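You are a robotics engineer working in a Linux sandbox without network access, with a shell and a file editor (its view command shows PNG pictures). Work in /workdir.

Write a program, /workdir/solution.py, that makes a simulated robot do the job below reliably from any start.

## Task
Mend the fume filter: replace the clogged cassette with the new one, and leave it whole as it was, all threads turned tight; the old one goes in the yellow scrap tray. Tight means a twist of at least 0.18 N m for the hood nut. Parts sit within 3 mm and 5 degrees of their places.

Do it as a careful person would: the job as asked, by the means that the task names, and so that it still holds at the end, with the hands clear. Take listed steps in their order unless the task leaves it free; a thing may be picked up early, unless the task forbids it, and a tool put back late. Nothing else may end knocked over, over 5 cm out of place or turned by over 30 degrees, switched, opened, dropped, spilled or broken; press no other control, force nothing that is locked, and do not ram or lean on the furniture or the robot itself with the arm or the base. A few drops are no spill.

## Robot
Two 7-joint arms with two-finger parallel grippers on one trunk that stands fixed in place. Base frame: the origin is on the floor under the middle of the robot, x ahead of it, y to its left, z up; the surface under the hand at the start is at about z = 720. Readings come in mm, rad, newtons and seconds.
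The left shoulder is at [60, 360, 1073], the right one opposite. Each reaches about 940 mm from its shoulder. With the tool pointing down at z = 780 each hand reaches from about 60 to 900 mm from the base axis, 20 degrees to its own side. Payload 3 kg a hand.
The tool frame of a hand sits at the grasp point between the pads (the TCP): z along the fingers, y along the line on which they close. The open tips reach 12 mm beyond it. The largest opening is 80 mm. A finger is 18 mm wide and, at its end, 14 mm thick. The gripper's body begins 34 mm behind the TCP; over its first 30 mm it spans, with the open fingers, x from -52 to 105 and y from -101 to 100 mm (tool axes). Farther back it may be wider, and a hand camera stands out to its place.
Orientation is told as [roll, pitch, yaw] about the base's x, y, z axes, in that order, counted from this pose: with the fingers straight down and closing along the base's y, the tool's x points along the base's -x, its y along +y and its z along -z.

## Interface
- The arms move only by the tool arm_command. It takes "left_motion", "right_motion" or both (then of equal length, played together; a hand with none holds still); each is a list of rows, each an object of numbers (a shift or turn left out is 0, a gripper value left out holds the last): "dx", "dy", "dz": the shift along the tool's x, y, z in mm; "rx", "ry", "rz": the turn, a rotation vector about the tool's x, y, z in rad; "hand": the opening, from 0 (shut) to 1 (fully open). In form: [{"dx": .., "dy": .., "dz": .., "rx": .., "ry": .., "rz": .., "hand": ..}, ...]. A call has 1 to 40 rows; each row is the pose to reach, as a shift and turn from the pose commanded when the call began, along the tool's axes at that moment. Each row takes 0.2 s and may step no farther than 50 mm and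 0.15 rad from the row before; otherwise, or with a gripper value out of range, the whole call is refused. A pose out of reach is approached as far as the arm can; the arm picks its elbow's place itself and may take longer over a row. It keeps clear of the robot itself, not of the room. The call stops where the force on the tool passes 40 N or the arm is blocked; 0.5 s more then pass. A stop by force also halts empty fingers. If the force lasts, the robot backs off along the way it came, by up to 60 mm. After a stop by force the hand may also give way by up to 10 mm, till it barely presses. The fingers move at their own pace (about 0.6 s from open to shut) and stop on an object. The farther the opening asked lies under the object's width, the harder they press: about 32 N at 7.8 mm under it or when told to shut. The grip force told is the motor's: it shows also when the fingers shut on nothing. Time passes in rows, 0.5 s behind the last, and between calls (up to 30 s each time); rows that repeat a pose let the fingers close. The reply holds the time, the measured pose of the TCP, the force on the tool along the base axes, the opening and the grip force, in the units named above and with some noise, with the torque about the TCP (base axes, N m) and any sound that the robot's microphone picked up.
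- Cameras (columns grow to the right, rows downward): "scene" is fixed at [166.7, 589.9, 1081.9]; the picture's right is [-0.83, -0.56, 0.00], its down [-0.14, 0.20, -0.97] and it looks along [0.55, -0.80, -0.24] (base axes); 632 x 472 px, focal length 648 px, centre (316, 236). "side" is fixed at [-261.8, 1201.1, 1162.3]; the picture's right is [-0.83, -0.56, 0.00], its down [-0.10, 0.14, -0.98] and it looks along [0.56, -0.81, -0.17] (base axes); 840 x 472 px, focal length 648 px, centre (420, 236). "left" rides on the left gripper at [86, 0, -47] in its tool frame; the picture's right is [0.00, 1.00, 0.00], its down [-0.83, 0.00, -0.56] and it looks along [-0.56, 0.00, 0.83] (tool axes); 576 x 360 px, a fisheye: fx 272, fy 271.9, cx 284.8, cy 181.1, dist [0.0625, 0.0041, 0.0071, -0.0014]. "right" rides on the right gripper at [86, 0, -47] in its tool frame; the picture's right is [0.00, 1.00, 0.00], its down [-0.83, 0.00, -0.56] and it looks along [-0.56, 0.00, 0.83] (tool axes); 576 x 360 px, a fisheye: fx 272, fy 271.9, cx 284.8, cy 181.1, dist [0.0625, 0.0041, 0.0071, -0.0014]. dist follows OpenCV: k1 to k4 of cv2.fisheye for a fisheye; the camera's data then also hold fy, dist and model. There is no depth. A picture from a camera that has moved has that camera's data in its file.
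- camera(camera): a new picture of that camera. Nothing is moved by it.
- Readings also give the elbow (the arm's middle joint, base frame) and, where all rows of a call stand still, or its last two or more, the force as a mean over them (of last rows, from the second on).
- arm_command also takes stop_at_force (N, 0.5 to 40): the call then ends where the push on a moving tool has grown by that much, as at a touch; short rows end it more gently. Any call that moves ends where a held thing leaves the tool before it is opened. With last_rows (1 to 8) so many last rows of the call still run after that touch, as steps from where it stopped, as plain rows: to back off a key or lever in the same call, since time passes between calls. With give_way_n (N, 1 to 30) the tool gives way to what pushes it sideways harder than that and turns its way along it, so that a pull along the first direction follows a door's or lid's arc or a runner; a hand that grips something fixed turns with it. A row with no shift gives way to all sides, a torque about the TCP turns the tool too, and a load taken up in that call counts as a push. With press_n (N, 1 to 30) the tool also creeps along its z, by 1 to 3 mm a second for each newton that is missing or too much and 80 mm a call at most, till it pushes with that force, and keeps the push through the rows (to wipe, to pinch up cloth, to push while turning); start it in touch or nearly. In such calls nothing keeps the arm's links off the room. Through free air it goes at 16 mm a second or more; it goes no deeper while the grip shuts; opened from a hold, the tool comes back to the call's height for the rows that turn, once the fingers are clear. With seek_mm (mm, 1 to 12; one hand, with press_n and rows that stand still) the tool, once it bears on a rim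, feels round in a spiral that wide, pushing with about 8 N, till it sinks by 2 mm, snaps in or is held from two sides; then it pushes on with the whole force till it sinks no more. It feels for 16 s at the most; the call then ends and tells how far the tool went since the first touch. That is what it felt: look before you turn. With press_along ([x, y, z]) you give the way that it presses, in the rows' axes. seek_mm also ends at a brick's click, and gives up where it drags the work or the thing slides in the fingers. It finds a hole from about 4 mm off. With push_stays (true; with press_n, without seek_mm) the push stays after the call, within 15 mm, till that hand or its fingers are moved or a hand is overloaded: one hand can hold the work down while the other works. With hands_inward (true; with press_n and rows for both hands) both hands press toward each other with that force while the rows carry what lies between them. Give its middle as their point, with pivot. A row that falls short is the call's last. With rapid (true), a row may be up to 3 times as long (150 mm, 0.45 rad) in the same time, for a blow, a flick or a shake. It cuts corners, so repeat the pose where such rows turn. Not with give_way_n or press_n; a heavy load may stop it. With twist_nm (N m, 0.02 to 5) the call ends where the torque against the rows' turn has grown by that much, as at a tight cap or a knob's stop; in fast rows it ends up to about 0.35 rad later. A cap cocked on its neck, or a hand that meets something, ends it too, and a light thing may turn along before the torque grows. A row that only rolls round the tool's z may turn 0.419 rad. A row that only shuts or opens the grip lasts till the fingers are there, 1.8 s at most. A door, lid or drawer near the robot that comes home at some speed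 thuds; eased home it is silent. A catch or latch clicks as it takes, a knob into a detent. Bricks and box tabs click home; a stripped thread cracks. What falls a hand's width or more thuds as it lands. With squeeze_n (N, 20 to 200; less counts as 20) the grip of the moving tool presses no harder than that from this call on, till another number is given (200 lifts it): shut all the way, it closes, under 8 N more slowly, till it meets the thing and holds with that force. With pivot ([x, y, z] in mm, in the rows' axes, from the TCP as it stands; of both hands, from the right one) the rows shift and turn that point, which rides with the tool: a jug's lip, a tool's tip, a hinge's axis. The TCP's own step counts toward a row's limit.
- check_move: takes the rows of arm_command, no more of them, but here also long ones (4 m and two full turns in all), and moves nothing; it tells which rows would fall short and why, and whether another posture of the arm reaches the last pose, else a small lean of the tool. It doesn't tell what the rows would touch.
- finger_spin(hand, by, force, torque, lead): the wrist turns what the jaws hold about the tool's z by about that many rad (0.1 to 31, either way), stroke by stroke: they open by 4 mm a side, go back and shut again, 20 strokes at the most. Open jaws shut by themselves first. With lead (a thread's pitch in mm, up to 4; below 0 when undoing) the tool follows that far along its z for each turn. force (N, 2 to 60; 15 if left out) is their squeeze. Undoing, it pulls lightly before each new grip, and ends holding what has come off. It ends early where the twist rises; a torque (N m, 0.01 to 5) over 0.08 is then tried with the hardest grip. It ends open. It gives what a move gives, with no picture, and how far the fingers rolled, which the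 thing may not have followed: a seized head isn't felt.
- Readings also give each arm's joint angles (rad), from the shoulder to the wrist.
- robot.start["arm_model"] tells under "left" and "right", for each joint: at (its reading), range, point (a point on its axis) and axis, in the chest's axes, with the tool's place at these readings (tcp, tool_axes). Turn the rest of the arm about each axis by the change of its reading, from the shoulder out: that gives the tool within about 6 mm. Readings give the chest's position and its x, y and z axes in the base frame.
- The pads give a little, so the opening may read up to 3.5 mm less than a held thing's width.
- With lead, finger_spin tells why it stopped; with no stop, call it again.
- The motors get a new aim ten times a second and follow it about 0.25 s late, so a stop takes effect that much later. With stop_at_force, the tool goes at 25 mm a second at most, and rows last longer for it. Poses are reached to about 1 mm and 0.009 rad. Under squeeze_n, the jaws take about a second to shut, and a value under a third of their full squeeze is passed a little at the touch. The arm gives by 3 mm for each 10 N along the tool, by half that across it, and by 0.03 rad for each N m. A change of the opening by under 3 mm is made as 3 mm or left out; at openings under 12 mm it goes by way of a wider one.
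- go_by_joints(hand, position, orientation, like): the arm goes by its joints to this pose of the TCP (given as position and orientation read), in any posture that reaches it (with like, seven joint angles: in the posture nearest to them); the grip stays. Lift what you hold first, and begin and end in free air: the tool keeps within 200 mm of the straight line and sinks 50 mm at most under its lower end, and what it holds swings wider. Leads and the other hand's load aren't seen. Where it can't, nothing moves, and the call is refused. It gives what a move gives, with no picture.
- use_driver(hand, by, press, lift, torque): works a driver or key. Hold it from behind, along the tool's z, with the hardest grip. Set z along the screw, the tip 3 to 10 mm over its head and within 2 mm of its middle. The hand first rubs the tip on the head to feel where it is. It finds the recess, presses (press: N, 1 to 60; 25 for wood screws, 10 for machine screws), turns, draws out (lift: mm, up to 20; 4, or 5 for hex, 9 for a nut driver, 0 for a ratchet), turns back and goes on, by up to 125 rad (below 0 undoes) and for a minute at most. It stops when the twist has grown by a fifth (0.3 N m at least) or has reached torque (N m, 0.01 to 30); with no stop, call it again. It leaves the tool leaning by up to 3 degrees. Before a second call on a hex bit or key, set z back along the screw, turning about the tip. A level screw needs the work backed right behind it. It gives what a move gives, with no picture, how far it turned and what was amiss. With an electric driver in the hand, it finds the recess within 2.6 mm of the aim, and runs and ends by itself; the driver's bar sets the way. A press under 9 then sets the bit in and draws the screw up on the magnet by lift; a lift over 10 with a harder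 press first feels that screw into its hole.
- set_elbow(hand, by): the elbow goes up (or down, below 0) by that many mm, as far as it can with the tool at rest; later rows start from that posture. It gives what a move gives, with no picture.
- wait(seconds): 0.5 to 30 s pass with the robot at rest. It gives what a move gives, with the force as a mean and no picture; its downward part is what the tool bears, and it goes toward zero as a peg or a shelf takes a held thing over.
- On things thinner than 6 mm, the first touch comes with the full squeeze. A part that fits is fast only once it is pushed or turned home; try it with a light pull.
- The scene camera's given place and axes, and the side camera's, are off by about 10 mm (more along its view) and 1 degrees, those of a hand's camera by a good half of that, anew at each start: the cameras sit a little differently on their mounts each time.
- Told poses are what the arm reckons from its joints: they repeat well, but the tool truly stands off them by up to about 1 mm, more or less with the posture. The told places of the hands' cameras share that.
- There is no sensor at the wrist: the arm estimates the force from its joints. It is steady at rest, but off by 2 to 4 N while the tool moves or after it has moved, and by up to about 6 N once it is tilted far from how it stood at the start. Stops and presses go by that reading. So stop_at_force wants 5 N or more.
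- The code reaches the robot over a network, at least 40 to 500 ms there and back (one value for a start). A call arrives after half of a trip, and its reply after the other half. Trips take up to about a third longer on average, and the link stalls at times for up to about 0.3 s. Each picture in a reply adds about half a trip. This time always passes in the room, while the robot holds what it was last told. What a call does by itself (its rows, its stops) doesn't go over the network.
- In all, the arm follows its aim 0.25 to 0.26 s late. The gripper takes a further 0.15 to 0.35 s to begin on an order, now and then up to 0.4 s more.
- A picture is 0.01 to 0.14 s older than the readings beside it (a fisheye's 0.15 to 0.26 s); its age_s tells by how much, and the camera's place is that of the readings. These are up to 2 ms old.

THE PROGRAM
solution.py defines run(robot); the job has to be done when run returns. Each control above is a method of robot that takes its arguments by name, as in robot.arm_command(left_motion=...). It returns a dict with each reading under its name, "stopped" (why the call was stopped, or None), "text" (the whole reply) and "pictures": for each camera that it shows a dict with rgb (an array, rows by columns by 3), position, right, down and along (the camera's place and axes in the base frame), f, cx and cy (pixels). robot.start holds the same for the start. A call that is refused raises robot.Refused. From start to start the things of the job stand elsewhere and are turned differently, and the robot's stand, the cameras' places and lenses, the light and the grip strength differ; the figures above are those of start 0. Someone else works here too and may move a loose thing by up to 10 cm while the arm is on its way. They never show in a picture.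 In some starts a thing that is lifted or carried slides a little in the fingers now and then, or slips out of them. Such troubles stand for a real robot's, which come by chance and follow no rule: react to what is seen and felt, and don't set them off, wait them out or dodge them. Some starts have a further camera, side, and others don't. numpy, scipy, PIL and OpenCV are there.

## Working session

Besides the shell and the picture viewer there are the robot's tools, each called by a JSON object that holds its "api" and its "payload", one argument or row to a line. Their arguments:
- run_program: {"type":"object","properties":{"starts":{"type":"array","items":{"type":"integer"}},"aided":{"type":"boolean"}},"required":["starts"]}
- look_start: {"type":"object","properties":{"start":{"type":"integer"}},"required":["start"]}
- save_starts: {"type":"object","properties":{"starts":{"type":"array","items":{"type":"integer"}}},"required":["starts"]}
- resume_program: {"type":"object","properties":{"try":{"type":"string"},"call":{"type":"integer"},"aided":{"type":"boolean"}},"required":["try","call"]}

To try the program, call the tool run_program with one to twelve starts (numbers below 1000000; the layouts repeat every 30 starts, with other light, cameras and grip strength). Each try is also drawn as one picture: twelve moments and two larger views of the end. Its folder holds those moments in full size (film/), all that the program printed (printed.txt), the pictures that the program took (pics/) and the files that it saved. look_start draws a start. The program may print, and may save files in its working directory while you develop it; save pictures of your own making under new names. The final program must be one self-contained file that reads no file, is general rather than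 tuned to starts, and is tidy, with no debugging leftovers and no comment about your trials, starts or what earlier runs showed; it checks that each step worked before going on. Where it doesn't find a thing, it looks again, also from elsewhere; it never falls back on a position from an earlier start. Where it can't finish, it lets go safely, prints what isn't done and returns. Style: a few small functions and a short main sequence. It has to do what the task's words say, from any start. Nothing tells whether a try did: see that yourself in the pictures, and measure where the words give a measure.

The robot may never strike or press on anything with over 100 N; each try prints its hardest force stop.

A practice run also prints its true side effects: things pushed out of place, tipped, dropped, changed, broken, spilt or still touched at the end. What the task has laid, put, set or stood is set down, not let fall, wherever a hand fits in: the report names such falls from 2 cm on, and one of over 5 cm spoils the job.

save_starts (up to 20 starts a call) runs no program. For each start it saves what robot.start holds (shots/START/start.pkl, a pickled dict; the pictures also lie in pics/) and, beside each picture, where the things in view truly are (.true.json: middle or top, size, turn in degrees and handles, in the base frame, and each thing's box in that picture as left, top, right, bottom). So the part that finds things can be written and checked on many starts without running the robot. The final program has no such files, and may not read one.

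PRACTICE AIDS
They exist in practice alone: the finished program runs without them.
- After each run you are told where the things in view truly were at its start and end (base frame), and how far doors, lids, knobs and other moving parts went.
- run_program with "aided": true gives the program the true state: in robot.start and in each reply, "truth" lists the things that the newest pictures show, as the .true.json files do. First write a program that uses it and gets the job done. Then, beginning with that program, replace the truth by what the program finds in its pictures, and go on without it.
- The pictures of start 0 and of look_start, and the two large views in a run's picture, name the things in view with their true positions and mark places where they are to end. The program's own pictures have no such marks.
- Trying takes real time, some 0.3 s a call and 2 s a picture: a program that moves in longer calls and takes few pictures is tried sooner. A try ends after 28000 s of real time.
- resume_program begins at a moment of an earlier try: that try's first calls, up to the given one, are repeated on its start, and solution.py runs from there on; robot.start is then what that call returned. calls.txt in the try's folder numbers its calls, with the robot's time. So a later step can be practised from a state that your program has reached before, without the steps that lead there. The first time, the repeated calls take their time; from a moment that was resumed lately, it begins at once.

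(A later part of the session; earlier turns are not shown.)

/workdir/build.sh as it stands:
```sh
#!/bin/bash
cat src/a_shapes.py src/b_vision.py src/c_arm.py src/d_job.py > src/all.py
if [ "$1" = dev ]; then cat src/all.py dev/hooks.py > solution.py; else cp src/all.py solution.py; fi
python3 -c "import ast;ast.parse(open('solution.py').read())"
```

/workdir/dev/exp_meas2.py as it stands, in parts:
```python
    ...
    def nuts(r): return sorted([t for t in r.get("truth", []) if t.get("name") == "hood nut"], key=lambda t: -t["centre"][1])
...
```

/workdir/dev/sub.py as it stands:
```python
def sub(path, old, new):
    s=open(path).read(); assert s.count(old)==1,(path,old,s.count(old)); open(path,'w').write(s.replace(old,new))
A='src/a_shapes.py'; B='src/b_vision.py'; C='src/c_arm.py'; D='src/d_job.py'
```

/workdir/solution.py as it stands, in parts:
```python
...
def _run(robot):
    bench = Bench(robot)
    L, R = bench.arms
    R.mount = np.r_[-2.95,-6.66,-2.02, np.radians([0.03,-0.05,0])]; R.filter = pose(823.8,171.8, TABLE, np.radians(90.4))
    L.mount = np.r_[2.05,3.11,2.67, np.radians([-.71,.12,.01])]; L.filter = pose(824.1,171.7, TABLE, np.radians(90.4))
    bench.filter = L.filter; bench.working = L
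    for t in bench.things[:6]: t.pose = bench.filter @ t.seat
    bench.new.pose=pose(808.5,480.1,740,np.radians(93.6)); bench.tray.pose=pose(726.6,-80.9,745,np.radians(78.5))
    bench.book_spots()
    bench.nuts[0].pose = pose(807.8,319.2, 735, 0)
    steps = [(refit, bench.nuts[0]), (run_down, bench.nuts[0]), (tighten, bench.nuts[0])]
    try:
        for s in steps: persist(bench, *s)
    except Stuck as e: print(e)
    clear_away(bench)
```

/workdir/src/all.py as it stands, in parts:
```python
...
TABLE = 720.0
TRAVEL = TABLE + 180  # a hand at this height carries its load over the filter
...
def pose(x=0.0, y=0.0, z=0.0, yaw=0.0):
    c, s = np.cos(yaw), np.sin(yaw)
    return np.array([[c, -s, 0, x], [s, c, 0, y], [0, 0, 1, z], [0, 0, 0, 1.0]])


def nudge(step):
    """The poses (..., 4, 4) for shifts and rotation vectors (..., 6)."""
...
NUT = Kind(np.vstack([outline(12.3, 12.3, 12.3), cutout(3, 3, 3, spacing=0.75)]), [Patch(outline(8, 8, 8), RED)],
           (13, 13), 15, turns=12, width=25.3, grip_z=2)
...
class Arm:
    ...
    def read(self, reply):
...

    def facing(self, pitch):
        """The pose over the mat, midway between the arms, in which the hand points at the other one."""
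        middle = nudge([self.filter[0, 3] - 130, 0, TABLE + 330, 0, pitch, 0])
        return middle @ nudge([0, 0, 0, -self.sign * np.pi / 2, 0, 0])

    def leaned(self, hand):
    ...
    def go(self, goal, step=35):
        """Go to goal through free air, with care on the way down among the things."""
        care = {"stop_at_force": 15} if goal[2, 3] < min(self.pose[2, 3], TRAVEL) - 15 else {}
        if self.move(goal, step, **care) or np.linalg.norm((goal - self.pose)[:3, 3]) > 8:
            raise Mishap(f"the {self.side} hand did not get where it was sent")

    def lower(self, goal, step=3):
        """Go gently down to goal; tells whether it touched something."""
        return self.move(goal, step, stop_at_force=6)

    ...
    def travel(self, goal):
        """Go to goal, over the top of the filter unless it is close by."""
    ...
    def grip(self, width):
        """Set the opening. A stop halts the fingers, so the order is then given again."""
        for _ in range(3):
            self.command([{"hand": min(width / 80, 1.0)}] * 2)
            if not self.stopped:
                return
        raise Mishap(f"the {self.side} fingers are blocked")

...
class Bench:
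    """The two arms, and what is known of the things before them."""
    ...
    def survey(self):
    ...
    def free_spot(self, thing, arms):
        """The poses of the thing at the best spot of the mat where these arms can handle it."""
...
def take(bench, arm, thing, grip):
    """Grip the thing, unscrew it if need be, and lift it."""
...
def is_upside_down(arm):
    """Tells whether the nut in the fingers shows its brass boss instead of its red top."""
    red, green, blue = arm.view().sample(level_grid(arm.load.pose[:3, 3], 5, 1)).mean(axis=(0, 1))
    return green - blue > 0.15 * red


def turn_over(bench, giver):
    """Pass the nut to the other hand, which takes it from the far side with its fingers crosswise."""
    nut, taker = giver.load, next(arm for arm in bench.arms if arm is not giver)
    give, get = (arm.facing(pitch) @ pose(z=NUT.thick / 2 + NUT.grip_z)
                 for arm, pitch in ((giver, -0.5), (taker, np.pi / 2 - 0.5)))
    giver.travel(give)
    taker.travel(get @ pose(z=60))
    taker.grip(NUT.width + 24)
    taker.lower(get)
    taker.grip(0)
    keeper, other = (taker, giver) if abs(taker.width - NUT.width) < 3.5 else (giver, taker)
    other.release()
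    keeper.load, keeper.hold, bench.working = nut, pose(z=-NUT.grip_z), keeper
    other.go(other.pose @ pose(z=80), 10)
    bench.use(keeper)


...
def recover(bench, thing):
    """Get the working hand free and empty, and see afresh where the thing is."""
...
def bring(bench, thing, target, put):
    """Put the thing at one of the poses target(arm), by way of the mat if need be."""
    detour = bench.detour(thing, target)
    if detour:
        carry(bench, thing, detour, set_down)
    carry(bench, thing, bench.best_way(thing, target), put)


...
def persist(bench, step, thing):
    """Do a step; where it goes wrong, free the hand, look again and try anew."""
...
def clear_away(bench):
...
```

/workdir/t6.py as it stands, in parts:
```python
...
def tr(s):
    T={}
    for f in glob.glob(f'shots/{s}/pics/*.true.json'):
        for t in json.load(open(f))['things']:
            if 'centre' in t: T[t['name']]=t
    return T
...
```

View /workdir/runs/052_start231/film.png

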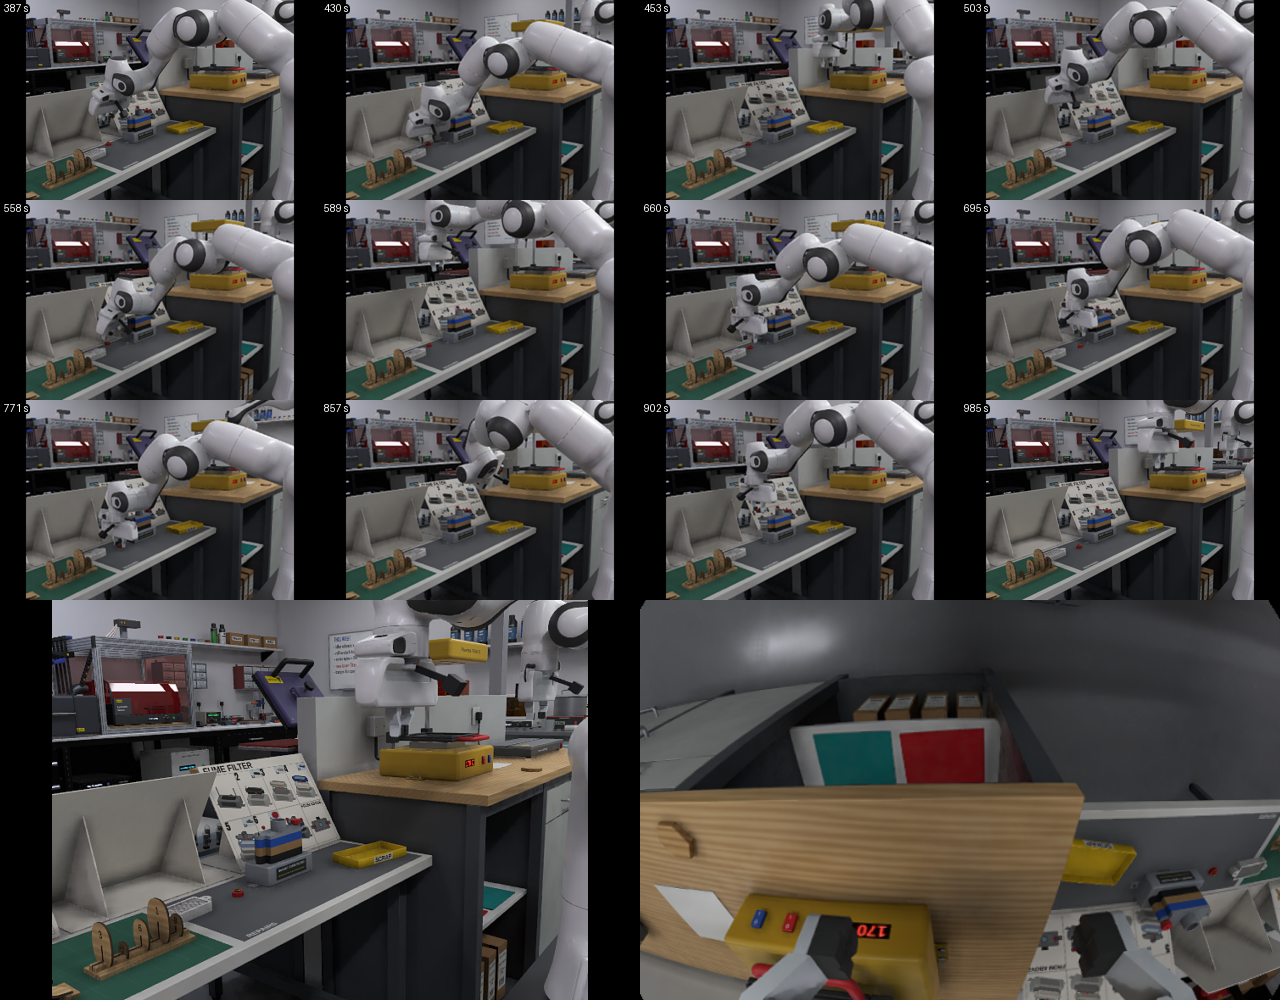

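View /workdir/shots/21/pics/000_side.png

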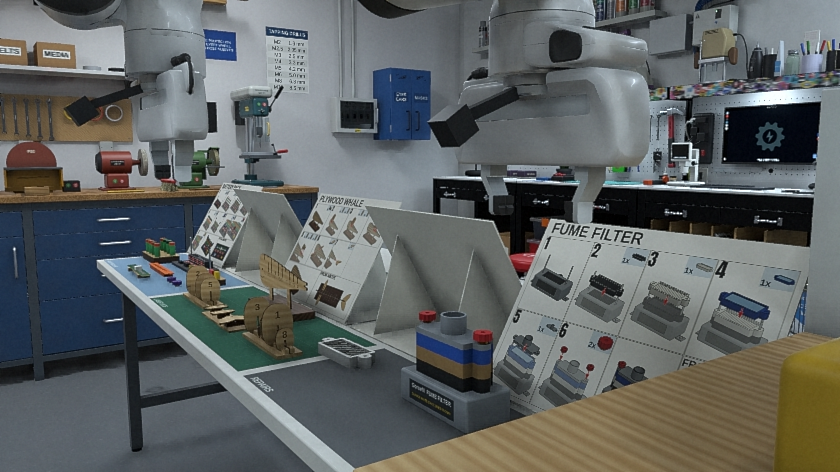

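```bash
cd /workdir; python3 - <<'E'
exec(open('dev/sub.py').read())
sub(C,'''    def facing(self, pitch):
        """The pose over the mat, midway between the arms, in which the hand points at the other one."""
        middle = nudge([self.filter[0, 3] - 130, 0, TABLE + 330, 0, pitch, 0])
        return middle @ nudge([0, 0, 0, -self.sign * np.pi / 2, 0, 0])
''','''    def way_to_meet(self, pitch, short):
        """Three poses that swing the hand up round its wrist to point at the other, short of the middle."""
        x, y = (self.filter @ pose(y=130))[:2, 3]
        facing = nudge([x, y, TRAVEL + self.WRIST_HEIGHT, 0, pitch, 0]) @ nudge([0, 0, 0, -self.sign * np.pi / 2, 0, 0])
        return [pose(x, y + self.sign * (self.WRIST_HEIGHT + 60), TRAVEL), facing @ pose(z=60), facing @ pose(z=short)]
''')
sub(D,'''    give, get = (arm.facing(pitch) @ pose(z=NUT.thick / 2 + NUT.grip_z)
                 for arm, pitch in ((giver, -0.5), (taker, np.pi / 2 - 0.5)))
    giver.travel(give)
    taker.travel(get @ pose(z=60))
    taker.grip(NUT.width + 24)
    taker.lower(get)
    taker.grip(0)
''','''    short = NUT.thick / 2 + NUT.grip_z
    ways = {giver: giver.way_to_meet(-0.5, short), taker: taker.way_to_meet(np.pi / 2 - 0.5, short)}
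    taker.grip(NUT.width + 24)
    for arm, (upright, facing, meeting) in ways.items():
        arm.travel(upright)
        arm.go(facing)
        arm.lower(meeting)
    taker.grip(0)
''')
sub(D,'''    other.go(other.pose @ pose(z=80), 10)
''','''    for arm in (other, keeper):
        for hand in ways[arm][1::-1]:
            arm.go(hand, 15)
''')
E
./build.sh dev; sed -i 's/pose(807.8,319.2, 735, 0)/pose(806.2,321, 735, 0)/' dev/exp_231.py; cat src/all.py dev/hooks.py dev/exp_231.py > solution.py; sed -n 284,290p runs/052_start231/calls.txt
```

```text
284 728.4 s wait
285 728.6 s camera
286 730.6 s arm_command
287 731.6 s arm_command
288 733.5 s arm_command
289 734.9 s arm_command
290 739.0 s arm_command
```

{"api": "resume_program", "payload": {
  "try": "052_start231",
  "call": 286,
  "aided": true
}}

```text
start 231: the program ran to its end; ended at 1096 s after 86 calls; force stops 0; side effects: none; picture: runs/053_start231/film.png
truly, at the start (base frame, mm): carbon cassette middle [825.0, 170.0, 780.0], turned -90.0 degrees; new cassette middle [811.0, 479.0, 730.0], turned -87.0 degrees; fleece cassette middle [825.0, 170.0, 820.0], turned -90.0 degrees; inlet hood middle [825.0, 170.0, 847.0], turned -90.0 degrees; hood nut middle [825.0, 236.0, 845.0], turned -90.0 degrees; hood nut middle [825.0, 104.0, 845.0], turned -90.0 degrees; clogged cassette middle [825.0, 170.0, 800.0], turned -90.0 degrees; yellow scrap tray top [723.0, -84.0, 724.0], turned -102.0 degrees; yellow scrap tray middle [723.0, -84.0, 732.0], turned -102.0 degrees
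truly, at the end (base frame, mm): carbon cassette middle [825.0, 170.0, 780.0], turned -90.0 degrees; new cassette middle [811.0, 479.0, 730.0], turned -87.0 degrees; fleece cassette middle [825.0, 170.0, 820.0], turned -90.0 degrees; inlet hood middle [825.0, 170.0, 847.0], turned -90.0 degrees; hood nut middle [825.0, 236.0, 845.0], turned 34.0 degrees; hood nut middle [825.0, 104.0, 845.0], turned -89.0 degrees; clogged cassette middle [825.0, 170.0, 800.0], turned -90.0 degrees; yellow scrap tray top [723.0, -84.0, 724.0], turned -102.0 degrees; vacuum former sheet frame middle [755.0, -530.0, 1023.0], slid to 190.0 (shut 0.0, open 190.0)
truly, parts that move: vacuum former sheet frame slides from 0 (shut) to 190 (open) mm: 190 at the start, 190 to 190 on the way, 190 at the end
Trying again: a hood nut lay upside down.
```

```bash
cd /workdir; cut -c1-240 runs/053_start231/log.txt | head -70
```

```text
   0.0 #0 ===== refit hood nut
   0.0 #0 carry left grip [0.0 0.0 2.0][0.0 0.0 -90.0] goal [823.6 237.7 853.0][0.0 0.0 30.4] ease 10.0 start_thread
 733.0 #4    search z 735 span 130 -> 0.53
 733.0 #4   locate hood nut [806.8 320.4 735.0][0.0 0.0 0.0] est-true [-1.2 2.4 0.5] dyaw -50.0 tilt 180
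 738.2 #7   lower False off [-0.3 -0.1 -0.5] F[-0.2 0.4 0.5] M[0.09 0.04 0.08] w 49.1 
 743.7 #9   taken F[1.5 1.3 -0.5] M[-0.11 0.27 -0.03] w 25.0 est-true [-0.1 2.7 -0.9] dyaw -51.1 tilt 180
 744.8 #11   upside down
 758.4 #15   lower False off [0.3 -0.5 -0.3] F[-1.3 -2.7 -0.8] M[0.18 0.18 0.11] w 24.6 est-true [-0.6 1.3 -0.3] dyaw -0.3 tilt 90
 770.9 #18   lower False off [-0.6 -0.5 0.3] F[-1.3 2.1 -1.2] M[0.21 -0.31 0.32] w 49.0 
 789.4 #25   turned over by right F[-1.8 0.0 -0.6] M[0.05 -0.17 0.05] w 25.0 [array([-0.19, -0.77,  0.19,  2.67,  0.15,  1.24, -0.09]), array([ 0.36,  0.61,  0.04,  1.64, -0.02,  0.89,  0.4 ])]
 789.4 #25 !! Mishap a hood nut lay upside down in start_thread
 789.4 #25 --- recover hood nut
 799.3 #29    refine 0.66 [-0.5 1.0 1.5 0.0 -0.0 0.0]
 800.8 #30   hold_over slide 1.8 hold [0.0 0.0 -2.0][0.0 0.0 0.0] est-true [0.2 -0.3 -0.2] dyaw 59.4 tilt 1
 804.0 #31   lower True off [-0.0 0.5 9.6] F[-0.1 0.8 0.4] M[0.03 0.17 0.07] w 25.0 est-true [-0.1 0.5 -0.9] dyaw 59.4 tilt 0
 808.1 #35   locate hood nut [729.4 52.8 735.0][0.0 0.0 60.4] est-true [-0.6 1.8 0.5] dyaw 59.4 tilt 0
 808.1 #35 carry left grip [0.0 0.0 2.0][0.0 0.0 0.0] goal [823.6 237.7 853.0][0.0 0.0 -59.6] ease 10.0 start_thread
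 825.7 #42   locate hood nut [729.4 53.1 735.0][0.0 0.0 60.4] est-true [-0.6 2.1 0.5] dyaw 59.4 tilt 0
 830.7 #45   lower False off [0.1 -0.5 0.2] F[-0.9 1.5 -0.3] M[-0.13 -0.08 0.00] w 49.7 
 836.7 #47   taken F[-0.2 1.1 0.0] M[-0.06 -0.06 -0.02] w 25.0 est-true [0.6 1.3 0.1] dyaw 59.3 tilt 0
 844.9 #53    refine 0.65 [-0.1 -0.2 -0.0 0.0 0.0 -0.0]
 846.3 #54   hold_over slide 0.3 hold [0.0 0.0 -2.0][0.0 0.0 0.0] est-true [-0.7 1.8 0.4] dyaw 60.2 tilt 0
 848.0 #55   lower True off [0.8 0.5 9.5] F[0.7 1.5 0.4] M[-0.06 -0.02 0.08] w 25.0 est-true [-0.6 2.2 1.0] dyaw 59.2 tilt 0
 858.1 #56   seek stopped in row 2 (left hand): it sank and bears again, or is held from two sides; the commanded pose is now the measured one [824.5 238.2 861.5][-0.2 0.2 -60.6] [0.1, 0.0, -0.1] F[0.2 1.6 0.0] M[-0.06 -0.02 -0.02] w 25.0
 862.1 #57   move {'press_n': 5} False [825.9 237.1 860.9][0.0 -0.1 -175.4] F[2.3 -0.8 3.1] M[-0.30 0.15 -0.09] w 25.0
 863.6 #58   move {'stop_at_force': 6} True [825.9 237.2 860.9][0.0 0.0 -175.5] F[3.6 -1.0 -1.1] M[-0.02 0.20 -0.05] w 25.0
 866.1 #60 ===== run_down hood nut
 872.9 #64   lower False off [-0.3 0.0 0.2] F[-0.3 -0.2 0.6] M[0.05 0.03 0.04] w 48.9 
 932.9 #65   spin 31 rolled 14.312 6  [825.6 237.3 855.9][0.5 0.5 139.9] [(-160, 849), (-89, 845)] 
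 998.0 #67   spin 31 rolled 14.137 6  [825.2 237.2 855.0][0.4 0.5 149.9] [(112, 847), (-89, 845)] 
1043.4 #69   spin 31 rolled 6.58 5 the twist at the wrist rose to the torqu [825.0 236.8 855.1][-0.3 0.1 -88.4] [(84, 845), (-89, 845)] 
1045.1 #70 ===== tighten hood nut
1049.4 #73   lower False off [-0.0 -0.9 -0.3] F[0.2 1.3 0.1] M[-0.04 0.12 0.05] w 49.3 
1064.8 #74   spin 31 rolled 0.646 2 the twist at the wrist rose to the torqu [825.0 237.6 856.5][-0.1 -0.4 -104.3] [(45, 845), (-89, 845)] 
1083.5 #79   spin 1.2 rolled 0.017 2 the twist at the wrist rose to the torqu [824.4 236.9 857.4][0.0 0.0 -145.8] [(34, 845), (-89, 845)] 
1086.3 #82    refine 0.73 [-0.1 -0.3 -0.3 0.0 0.0 0.0]
1086.3 #82   seated est-true [-1.4 1.7 0.5] dyaw 56.4 tilt 0 [(34, 845), (-89, 845)]
1095.8 #86 END last goal [380.0 -350.0 1100.0][0.0 0.0 0.0]
```

```bash
cd /workdir; python3 - <<'E'
from t6 import tr
print([(s,*map(int,tr(s)['inlet hood']['centre'][:2])) for s in range(30)])
E
cat > dev/exp_flip.py <<'E'

def _run(robot):
    bench = Bench(robot)
    bench.survey()
    nut = bench.nuts[0]
    persist(bench, park, nut)
    try:
        for arm in bench.arms:
            way = bench.way(arm, nut, nut.pose, nut.pose[None])
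            if way.ease < 3:
                bring(bench, nut, lambda a: bench.free_spot(nut, bench.arms), set_down)
                way = bench.way(arm, nut, nut.pose, nut.pose[None])
            take(bench, arm, nut, way.grip)
            print(arm.side, "upside down:", is_upside_down(arm))
            turn_over(bench, arm)
            recover(bench, nut)
    except (Mishap, Stuck) as e:
        print("failed", e)
    clear_away(bench)
E
cat src/all.py dev/hooks.py dev/exp_flip.py > solution.py
```

```text
[(0, 725, -30), (1, 675, 20), (2, 725, -30), (3, 775, 120), (4, 675, 20), (5, 725, 120), (6, 725, 120), (7, 675, 70), (8, 775, 20), (9, 675, 120), (10, 675, 70), (11, 775, 70), (12, 775, 70), (13, 725, -30), (14, 675, 170), (15, 675, 20), (16, 675, 120), (17, 775, 70), (18, 725, 20), (19, 725, 120), (20, 775, -30), (21, 825, 170), (22, 725, 120), (23, 725, 170), (24, 775, 20), (25, 775, 70), (26, 825, 170), (27, 725, 20), (28, 775, 20), (29, 775, 170)]
```

{"api": "run_program", "payload": {
  "starts": [21,20,14,1],
  "aided": true
}}

```text
start 21: the program ran to its end; ended at 499 s after 153 calls; force stops 0; side effects: none; picture: runs/054_start21/film.png
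truly, at the start (base frame, mm): carbon cassette middle [825.0, 170.0, 780.0], turned -90.0 degrees; new cassette middle [811.0, 479.0, 730.0], turned -87.0 degrees; fleece cassette middle [825.0, 170.0, 820.0], turned -90.0 degrees; inlet hood middle [825.0, 170.0, 847.0], turned -90.0 degrees; hood nut middle [825.0, 236.0, 845.0], turned -90.0 degrees; hood nut middle [825.0, 104.0, 845.0], turned -90.0 degrees; clogged cassette middle [825.0, 170.0, 800.0], turned -90.0 degrees; yellow scrap tray top [723.0, -83.0, 724.0], turned -102.0 degrees; yellow scrap tray middle [723.0, -83.0, 732.0], turned -102.0 degrees; vacuum former sheet frame middle [755.0, -530.0, 1023.0], slid to 190.0 (shut 0.0, open 190.0); leaflet middle [1009.0, 5.0, 853.0], turned -90.0 degrees
truly, at the end (base frame, mm): carbon cassette middle [825.0, 170.0, 780.0], turned -90.0 degrees; new cassette middle [811.0, 479.0, 730.0], turned -87.0 degrees; fleece cassette middle [825.0, 170.0, 820.0], turned -90.0 degrees; inlet hood middle [825.0, 170.0, 847.0], turned -90.0 degrees; hood nut middle [812.0, 321.0, 727.0], turned 60.0 degrees; hood nut middle [825.0, 104.0, 845.0], turned -90.0 degrees; clogged cassette middle [825.0, 170.0, 800.0], turned -90.0 degrees; yellow scrap tray top [723.0, -83.0, 724.0], turned -102.0 degrees; vacuum former sheet frame middle [755.0, -530.0, 1023.0], slid to 190.0 (shut 0.0, open 190.0)
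truly, parts that move: vacuum former sheet frame slides from 0 (shut) to 190 (open) mm: 190 at the start, 190 to 190 on the way, 190 at the end
left upside down: False
right upside down: True

start 20: the program ran to its end; ended at 526 s after 159 calls; force stops 0; side effects: none; picture: runs/054_start20/film.png
truly, at the start (base frame, mm): carbon cassette middle [775.0, -30.0, 780.0], turned -90.0 degrees; new cassette middle [734.0, 196.0, 730.0], turned 168.0 degrees; fleece cassette middle [775.0, -30.0, 820.0], turned -90.0 degrees; inlet hood middle [775.0, -30.0, 847.0], turned -90.0 degrees; hood nut middle [775.0, 36.0, 845.0], turned -90.0 degrees; hood nut middle [775.0, -96.0, 845.0], turned -90.0 degrees; clogged cassette middle [775.0, -30.0, 800.0], turned -90.0 degrees; yellow scrap tray top [669.0, -174.0, 724.0], turned -70.0 degrees; whale rib middle [675.0, 394.0, 770.0], turned -90.0 degrees; whale rib middle [674.0, 358.0, 750.0], turned -90.0 degrees; whale rib middle [675.0, 430.0, 757.0], turned -90.0 degrees; yellow scrap tray middle [669.0, -174.0, 732.0], turned -70.0 degrees
truly, at the end (base frame, mm): carbon cassette middle [775.0, -30.0, 780.0], turned -90.0 degrees; new cassette middle [734.0, 196.0, 730.0], turned 168.0 degrees; fleece cassette middle [775.0, -30.0, 820.0], turned -90.0 degrees; inlet hood middle [775.0, -30.0, 847.0], turned -90.0 degrees; hood nut middle [729.0, 109.0, 727.0], turned -119.0 degrees; hood nut middle [775.0, -96.0, 845.0], turned -90.0 degrees; clogged cassette middle [775.0, -30.0, 800.0], turned -90.0 degrees; yellow scrap tray top [669.0, -174.0, 724.0], turned -70.0 degrees; whale rib middle [675.0, 394.0, 770.0], turned -90.0 degrees
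left upside down: False
right upside down: True

start 14: the program ran to its end; ended at 476 s after 147 calls; force stops 0; side effects: none; picture: runs/054_start14/film.png
truly, at the start (base frame, mm): carbon cassette middle [675.0, 170.0, 780.0], turned -90.0 degrees; new cassette middle [658.0, 455.0, 730.0], turned 101.0 degrees; fleece cassette middle [675.0, 170.0, 820.0], turned -90.0 degrees; inlet hood middle [675.0, 170.0, 847.0], turned -90.0 degrees; hood nut middle [675.0, 236.0, 845.0], turned -90.0 degrees; hood nut middle [675.0, 104.0, 845.0], turned -90.0 degrees; clogged cassette middle [675.0, 170.0, 800.0], turned -90.0 degrees; yellow scrap tray top [629.0, -68.0, 724.0], turned -65.0 degrees; leaflet middle [844.0, 0.0, 853.0], turned -91.0 degrees; yellow scrap tray middle [629.0, -68.0, 732.0], turned -65.0 degrees; whale rib middle [575.0, 594.0, 770.0], turned -90.0 degrees; whale rib middle [574.0, 558.0, 750.0], turned -90.0 degrees; whale rib middle [575.0, 630.0, 757.0], turned -90.0 degrees
truly, at the end (base frame, mm): carbon cassette middle [675.0, 170.0, 780.0], turned -90.0 degrees; new cassette middle [658.0, 455.0, 730.0], turned 101.0 degrees; fleece cassette middle [675.0, 170.0, 820.0], turned -90.0 degrees; inlet hood middle [675.0, 170.0, 847.0], turned -90.0 degrees; hood nut middle [660.0, 319.0, 727.0], turned 60.0 degrees; hood nut middle [675.0, 104.0, 845.0], turned -90.0 degrees; clogged cassette middle [675.0, 170.0, 800.0], turned -90.0 degrees; yellow scrap tray top [629.0, -68.0, 724.0], turned -65.0 degrees; vacuum former sheet frame middle [605.0, -530.0, 1023.0], slid to 190.0 (shut 0.0, open 190.0)
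truly, parts that move: vacuum former sheet frame slides from 0 (shut) to 190 (open) mm: 190 at the start, 190 to 190 on the way, 190 at the end
left upside down: False
right upside down: True

start 1: the program ran to its end; ended at 513 s after 146 calls; force stops 0; side effects: none; picture: runs/054_start1/film.png
truly, at the start (base frame, mm): carbon cassette middle [675.0, 20.0, 780.0], turned -90.0 degrees; new cassette middle [573.0, 292.0, 730.0], turned 136.0 degrees; fleece cassette middle [675.0, 20.0, 820.0], turned -90.0 degrees; inlet hood middle [675.0, 20.0, 847.0], turned -90.0 degrees; hood nut middle [675.0, 86.0, 845.0], turned -90.0 degrees; hood nut middle [675.0, -46.0, 845.0], turned -90.0 degrees; clogged cassette middle [675.0, 20.0, 800.0], turned -90.0 degrees; yellow scrap tray top [680.0, -214.0, 724.0], turned -99.0 degrees; whale rib middle [575.0, 444.0, 770.0], turned -90.0 degrees; whale rib middle [574.0, 408.0, 750.0], turned -90.0 degrees; leaflet middle [861.0, 300.0, 853.0], turned 90.0 degrees; whale rib middle [575.0, 480.0, 757.0], turned -90.0 degrees; yellow scrap tray middle [680.0, -214.0, 732.0], turned -99.0 degrees; vacuum former sheet frame middle [605.0, -680.0, 1023.0], slid to 190.0 (shut 0.0, open 190.0)
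truly, at the end (base frame, mm): carbon cassette middle [675.0, 20.0, 780.0], turned -90.0 degrees; new cassette middle [573.0, 292.0, 730.0], turned 136.0 degrees; fleece cassette middle [675.0, 20.0, 820.0], turned -90.0 degrees; inlet hood middle [675.0, 20.0, 847.0], turned -90.0 degrees; hood nut middle [581.0, 21.0, 727.0], turned 149.0 degrees; hood nut middle [675.0, -46.0, 845.0], turned -90.0 degrees; clogged cassette middle [675.0, 20.0, 800.0], turned -90.0 degrees; yellow scrap tray top [680.0, -214.0, 724.0], turned -99.0 degrees; whale rib middle [575.0, 444.0, 770.0], turned -90.0 degrees; whale rib middle [574.0, 408.0, 750.0], turned -90.0 degrees; vacuum former sheet frame middle [605.0, -680.0, 1023.0], slid to 190.0 (shut 0.0, open 190.0); whale rib middle [575.0, 480.0, 757.0], turned -90.0 degrees; whale rib middle [575.0, 552.0, 766.0], turned -90.0 degrees; whale rib middle [575.0, 516.0, 743.0], turned -90.0 degrees; rib comb middle [575.0, 480.0, 729.0], turned -90.0 degrees
truly, parts that move: vacuum former sheet frame slides from 0 (shut) to 190 (open) mm: 190 at the start, 190 to 190 on the way, 190 at the end
left upside down: False
right upside down: True
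```

```bash
cd /workdir; for s in 21 20 14 1; do echo == $s; grep -E "turned over|upside|!!|STOP|REFUSED|go short|SOUND|locate hood" runs/054_start$s/log.txt | cut -c1-220; done
```

```text
== 21
 112.8 #54   locate hood nut [826.1 236.7 853.0][0.0 0.0 89.9] est-true [1.1 0.7 0.5] dyaw -0.1 tilt 0
 334.8 #78   locate hood nut [812.5 321.6 735.0][0.0 0.0 59.6] est-true [1.5 0.6 0.5] dyaw 0.6 tilt 0
 338.5 #82   locate hood nut [812.5 321.8 735.0][0.0 0.0 59.6] est-true [1.5 0.8 0.5] dyaw 0.6 tilt 0
 391.7 #102   go short [694.9 -97.0 900.0][0.0 0.0 0.0] [695.1 -98.6 902.0][-0.6 0.0 0.2]
 394.4 #103   turned over by right F[1.7 0.5 1.9] M[-0.14 0.24 -0.06] w 24.5 [array([-0.01, -0.76,  0.04,  2.68,  0.03,  1.22,  0.01]), array([ 0.33,  0.61,  0.08,  1.63, -0.07,  0.9 ,  0.43])]
 412.6 #113   locate hood nut [731.8 49.2 735.0][0.0 0.0 59.8] no truth
 416.3 #117   locate hood nut [731.9 49.0 735.0][0.0 0.0 59.8] no truth
 428.2 #124   upside down
 471.5 #138   turned over by left F[0.3 -1.5 1.6] M[0.13 -0.05 -0.13] w 25.2 [array([-0.09,  0.48, -0.04,  1.86,  0.02,  0.8 , -0.13]), array([ 0.12, -0.77, -0.08,  2.68, -0.06,  1.22,  0.08])]
 490.3 #148   locate hood nut [812.7 321.5 735.0][0.0 0.0 -89.9] est-true [0.7 0.5 0.5] dyaw 30.1 tilt 0
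== 20
  49.8 #24   go short [380.0 -350.0 1100.0][0.0 0.0 0.0] [379.4 -351.1 1097.4][0.3 -0.1 0.1]
  94.9 #48   locate hood nut [775.6 35.1 853.0][0.0 0.0 90.1] est-true [0.6 -0.9 0.5] dyaw 0.1 tilt 0
 320.8 #72   locate hood nut [730.3 108.8 735.0][0.0 0.0 59.9] est-true [0.3 -0.2 0.5] dyaw -0.1 tilt 0
 325.0 #76   locate hood nut [730.7 108.7 735.0][0.0 0.0 59.9] est-true [0.7 -0.3 0.5] dyaw -0.1 tilt 0
 382.7 #97   turned over by right F[-0.7 -0.4 -0.4] M[0.05 -0.14 -0.01] w 24.5 [array([ 0.08, -0.76, -0.05,  2.67, -0.03,  1.22,  0.05]), array([ 0.02,  0.35,  0.08,  2.07, -0.04,  0.72,  0.14])]
 416.1 #113   locate hood nut [778.8 -230.6 735.0][0.0 0.0 -179.9] est-true [0.8 -0.6 0.5] dyaw 60.1 tilt 180
 432.2 #122   locate hood nut [778.9 -230.6 735.0][0.0 0.0 -179.9] est-true [0.9 -0.6 0.5] dyaw 60.1 tilt 180
 451.1 #130   upside down
 485.2 #141   go short [645.3 -297.7 900.0][0.0 0.0 0.0] [647.8 -297.2 900.8][0.0 -0.5 0.2]
 494.7 #144   turned over by left F[0.1 1.8 1.8] M[0.08 0.03 0.10] w 24.8 [array([ 0.17,  0.37,  0.04,  2.03, -0.02,  0.74,  0.22]), array([-0.  , -0.76,  0.03,  2.68,  0.02,  1.22,  0.  ])]
 515.1 #154   locate hood nut [729.9 108.4 735.0][0.0 0.0 -89.9] est-true [0.9 -0.6 0.5] dyaw 29.1 tilt 0
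== 14
  88.8 #48   locate hood nut [675.1 237.2 853.0][0.0 0.0 90.1] est-true [0.1 1.2 0.5] dyaw 0.1 tilt 0
 311.9 #72   locate hood nut [660.4 322.0 735.0][0.0 0.0 60.1] est-true [0.4 1.0 0.5] dyaw 0.1 tilt 0
 315.7 #76   locate hood nut [660.4 322.2 735.0][0.0 0.0 60.1] est-true [0.4 1.2 0.5] dyaw 0.1 tilt 0
 371.3 #97   turned over by right F[-0.7 -0.5 1.5] M[0.14 0.15 -0.29] w 24.8 [array([ 0.14, -0.77, -0.09,  2.68, -0.07,  1.22,  0.1 ]), array([ 0.43,  0.26,  0.07,  2.2 , -0.03,  0.67,  0.52])]
 389.6 #107   locate hood nut [579.9 191.4 735.0][0.0 0.0 0.2] est-true [-0.1 0.4 0.5] dyaw 60.2 tilt 180
 393.5 #111   locate hood nut [579.9 191.6 735.0][0.0 0.0 0.2] est-true [-0.1 0.6 0.5] dyaw 60.2 tilt 180
 405.1 #118   upside down
 447.8 #132   turned over by left F[-0.4 -0.5 0.6] M[0.04 -0.15 0.01] w 24.8 [array([ 0.08,  0.12, -0.23,  2.43,  0.05,  0.59, -0.19]), array([ 0.18, -0.78, -0.13,  2.68, -0.1 ,  1.23,  0.12])]
 466.9 #142   locate hood nut [660.2 320.1 735.0][0.0 0.0 -89.9] est-true [0.2 1.1 0.5] dyaw 30.1 tilt 0
== 1
 104.3 #48   locate hood nut [675.0 86.9 853.0][0.0 0.0 90.2] est-true [-0.0 0.9 0.5] dyaw 0.2 tilt 0
 326.1 #71   locate hood nut [580.0 21.3 735.0][0.0 0.0 150.4] est-true [0.0 0.3 0.5] dyaw 0.4 tilt 0
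 331.3 #75   locate hood nut [580.4 21.2 735.0][0.0 0.0 150.4] est-true [0.4 0.2 0.5] dyaw 0.4 tilt 0
 392.8 #96   turned over by right F[-0.2 0.4 1.0] M[0.40 -0.08 0.05] w 24.7 [array([ 0.29, -0.78, -0.22,  2.68, -0.16,  1.23,  0.19]), array([ 0.01,  0.14,  0.22,  2.4 , -0.05,  0.6 ,  0.28])]
 414.1 #106   locate hood nut [579.5 20.6 735.0][0.0 0.0 0.2] est-true [-1.5 1.6 0.5] dyaw 60.2 tilt 180
 419.2 #110   locate hood nut [578.7 21.0 735.0][0.0 0.0 0.2] est-true [-2.3 2.0 0.5] dyaw 60.2 tilt 180
 433.7 #117   upside down
 477.6 #130   go short [545.0 287.2 900.0][0.0 0.0 0.0] [547.4 288.9 901.3][0.3 -0.2 -0.0]
 480.3 #131   turned over by left F[-1.8 -0.8 0.5] M[0.04 -0.15 -0.17] w 25.0 [array([ 0.34,  0.12, -0.2 ,  2.42,  0.03,  0.6 ,  0.12]), array([-0.08, -0.76,  0.09,  2.67,  0.07,  1.23, -0.04])]
 501.6 #141   locate hood nut [581.2 21.5 735.0][0.0 0.0 -0.1] est-true [0.2 0.5 0.5] dyaw 30.9 tilt 0
```

```bash
cd /workdir; python3 - <<'E'
exec(open('dev/sub.py').read())
sub(C,'''        facing = nudge([x, y, TRAVEL + self.WRIST_HEIGHT, 0, pitch, 0]) @ nudge([0, 0, 0, -self.sign * np.pi / 2, 0, 0])
        return [pose(x, y + self.sign * (self.WRIST_HEIGHT + 60), TRAVEL), facing @ pose(z=60), facing @ pose(z=short)]
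''','''        upright = pose(x, y + self.sign * (self.WRIST_HEIGHT + 60), TRAVEL)
        middle = nudge([x, y, TRAVEL + self.WRIST_HEIGHT, 0, pitch, 0])
        facing = middle @ nudge([0, 0, 0, -self.sign * np.pi / 2, 0, 0])
        return upright, facing @ pose(z=60), facing @ pose(z=short)
''')
E
./build.sh; awk 'length>115' solution.py; cp -r src dev/src_v7; cp solution.py dev/final_v7.py; ./build.sh dev
```

```text
(no output)
```

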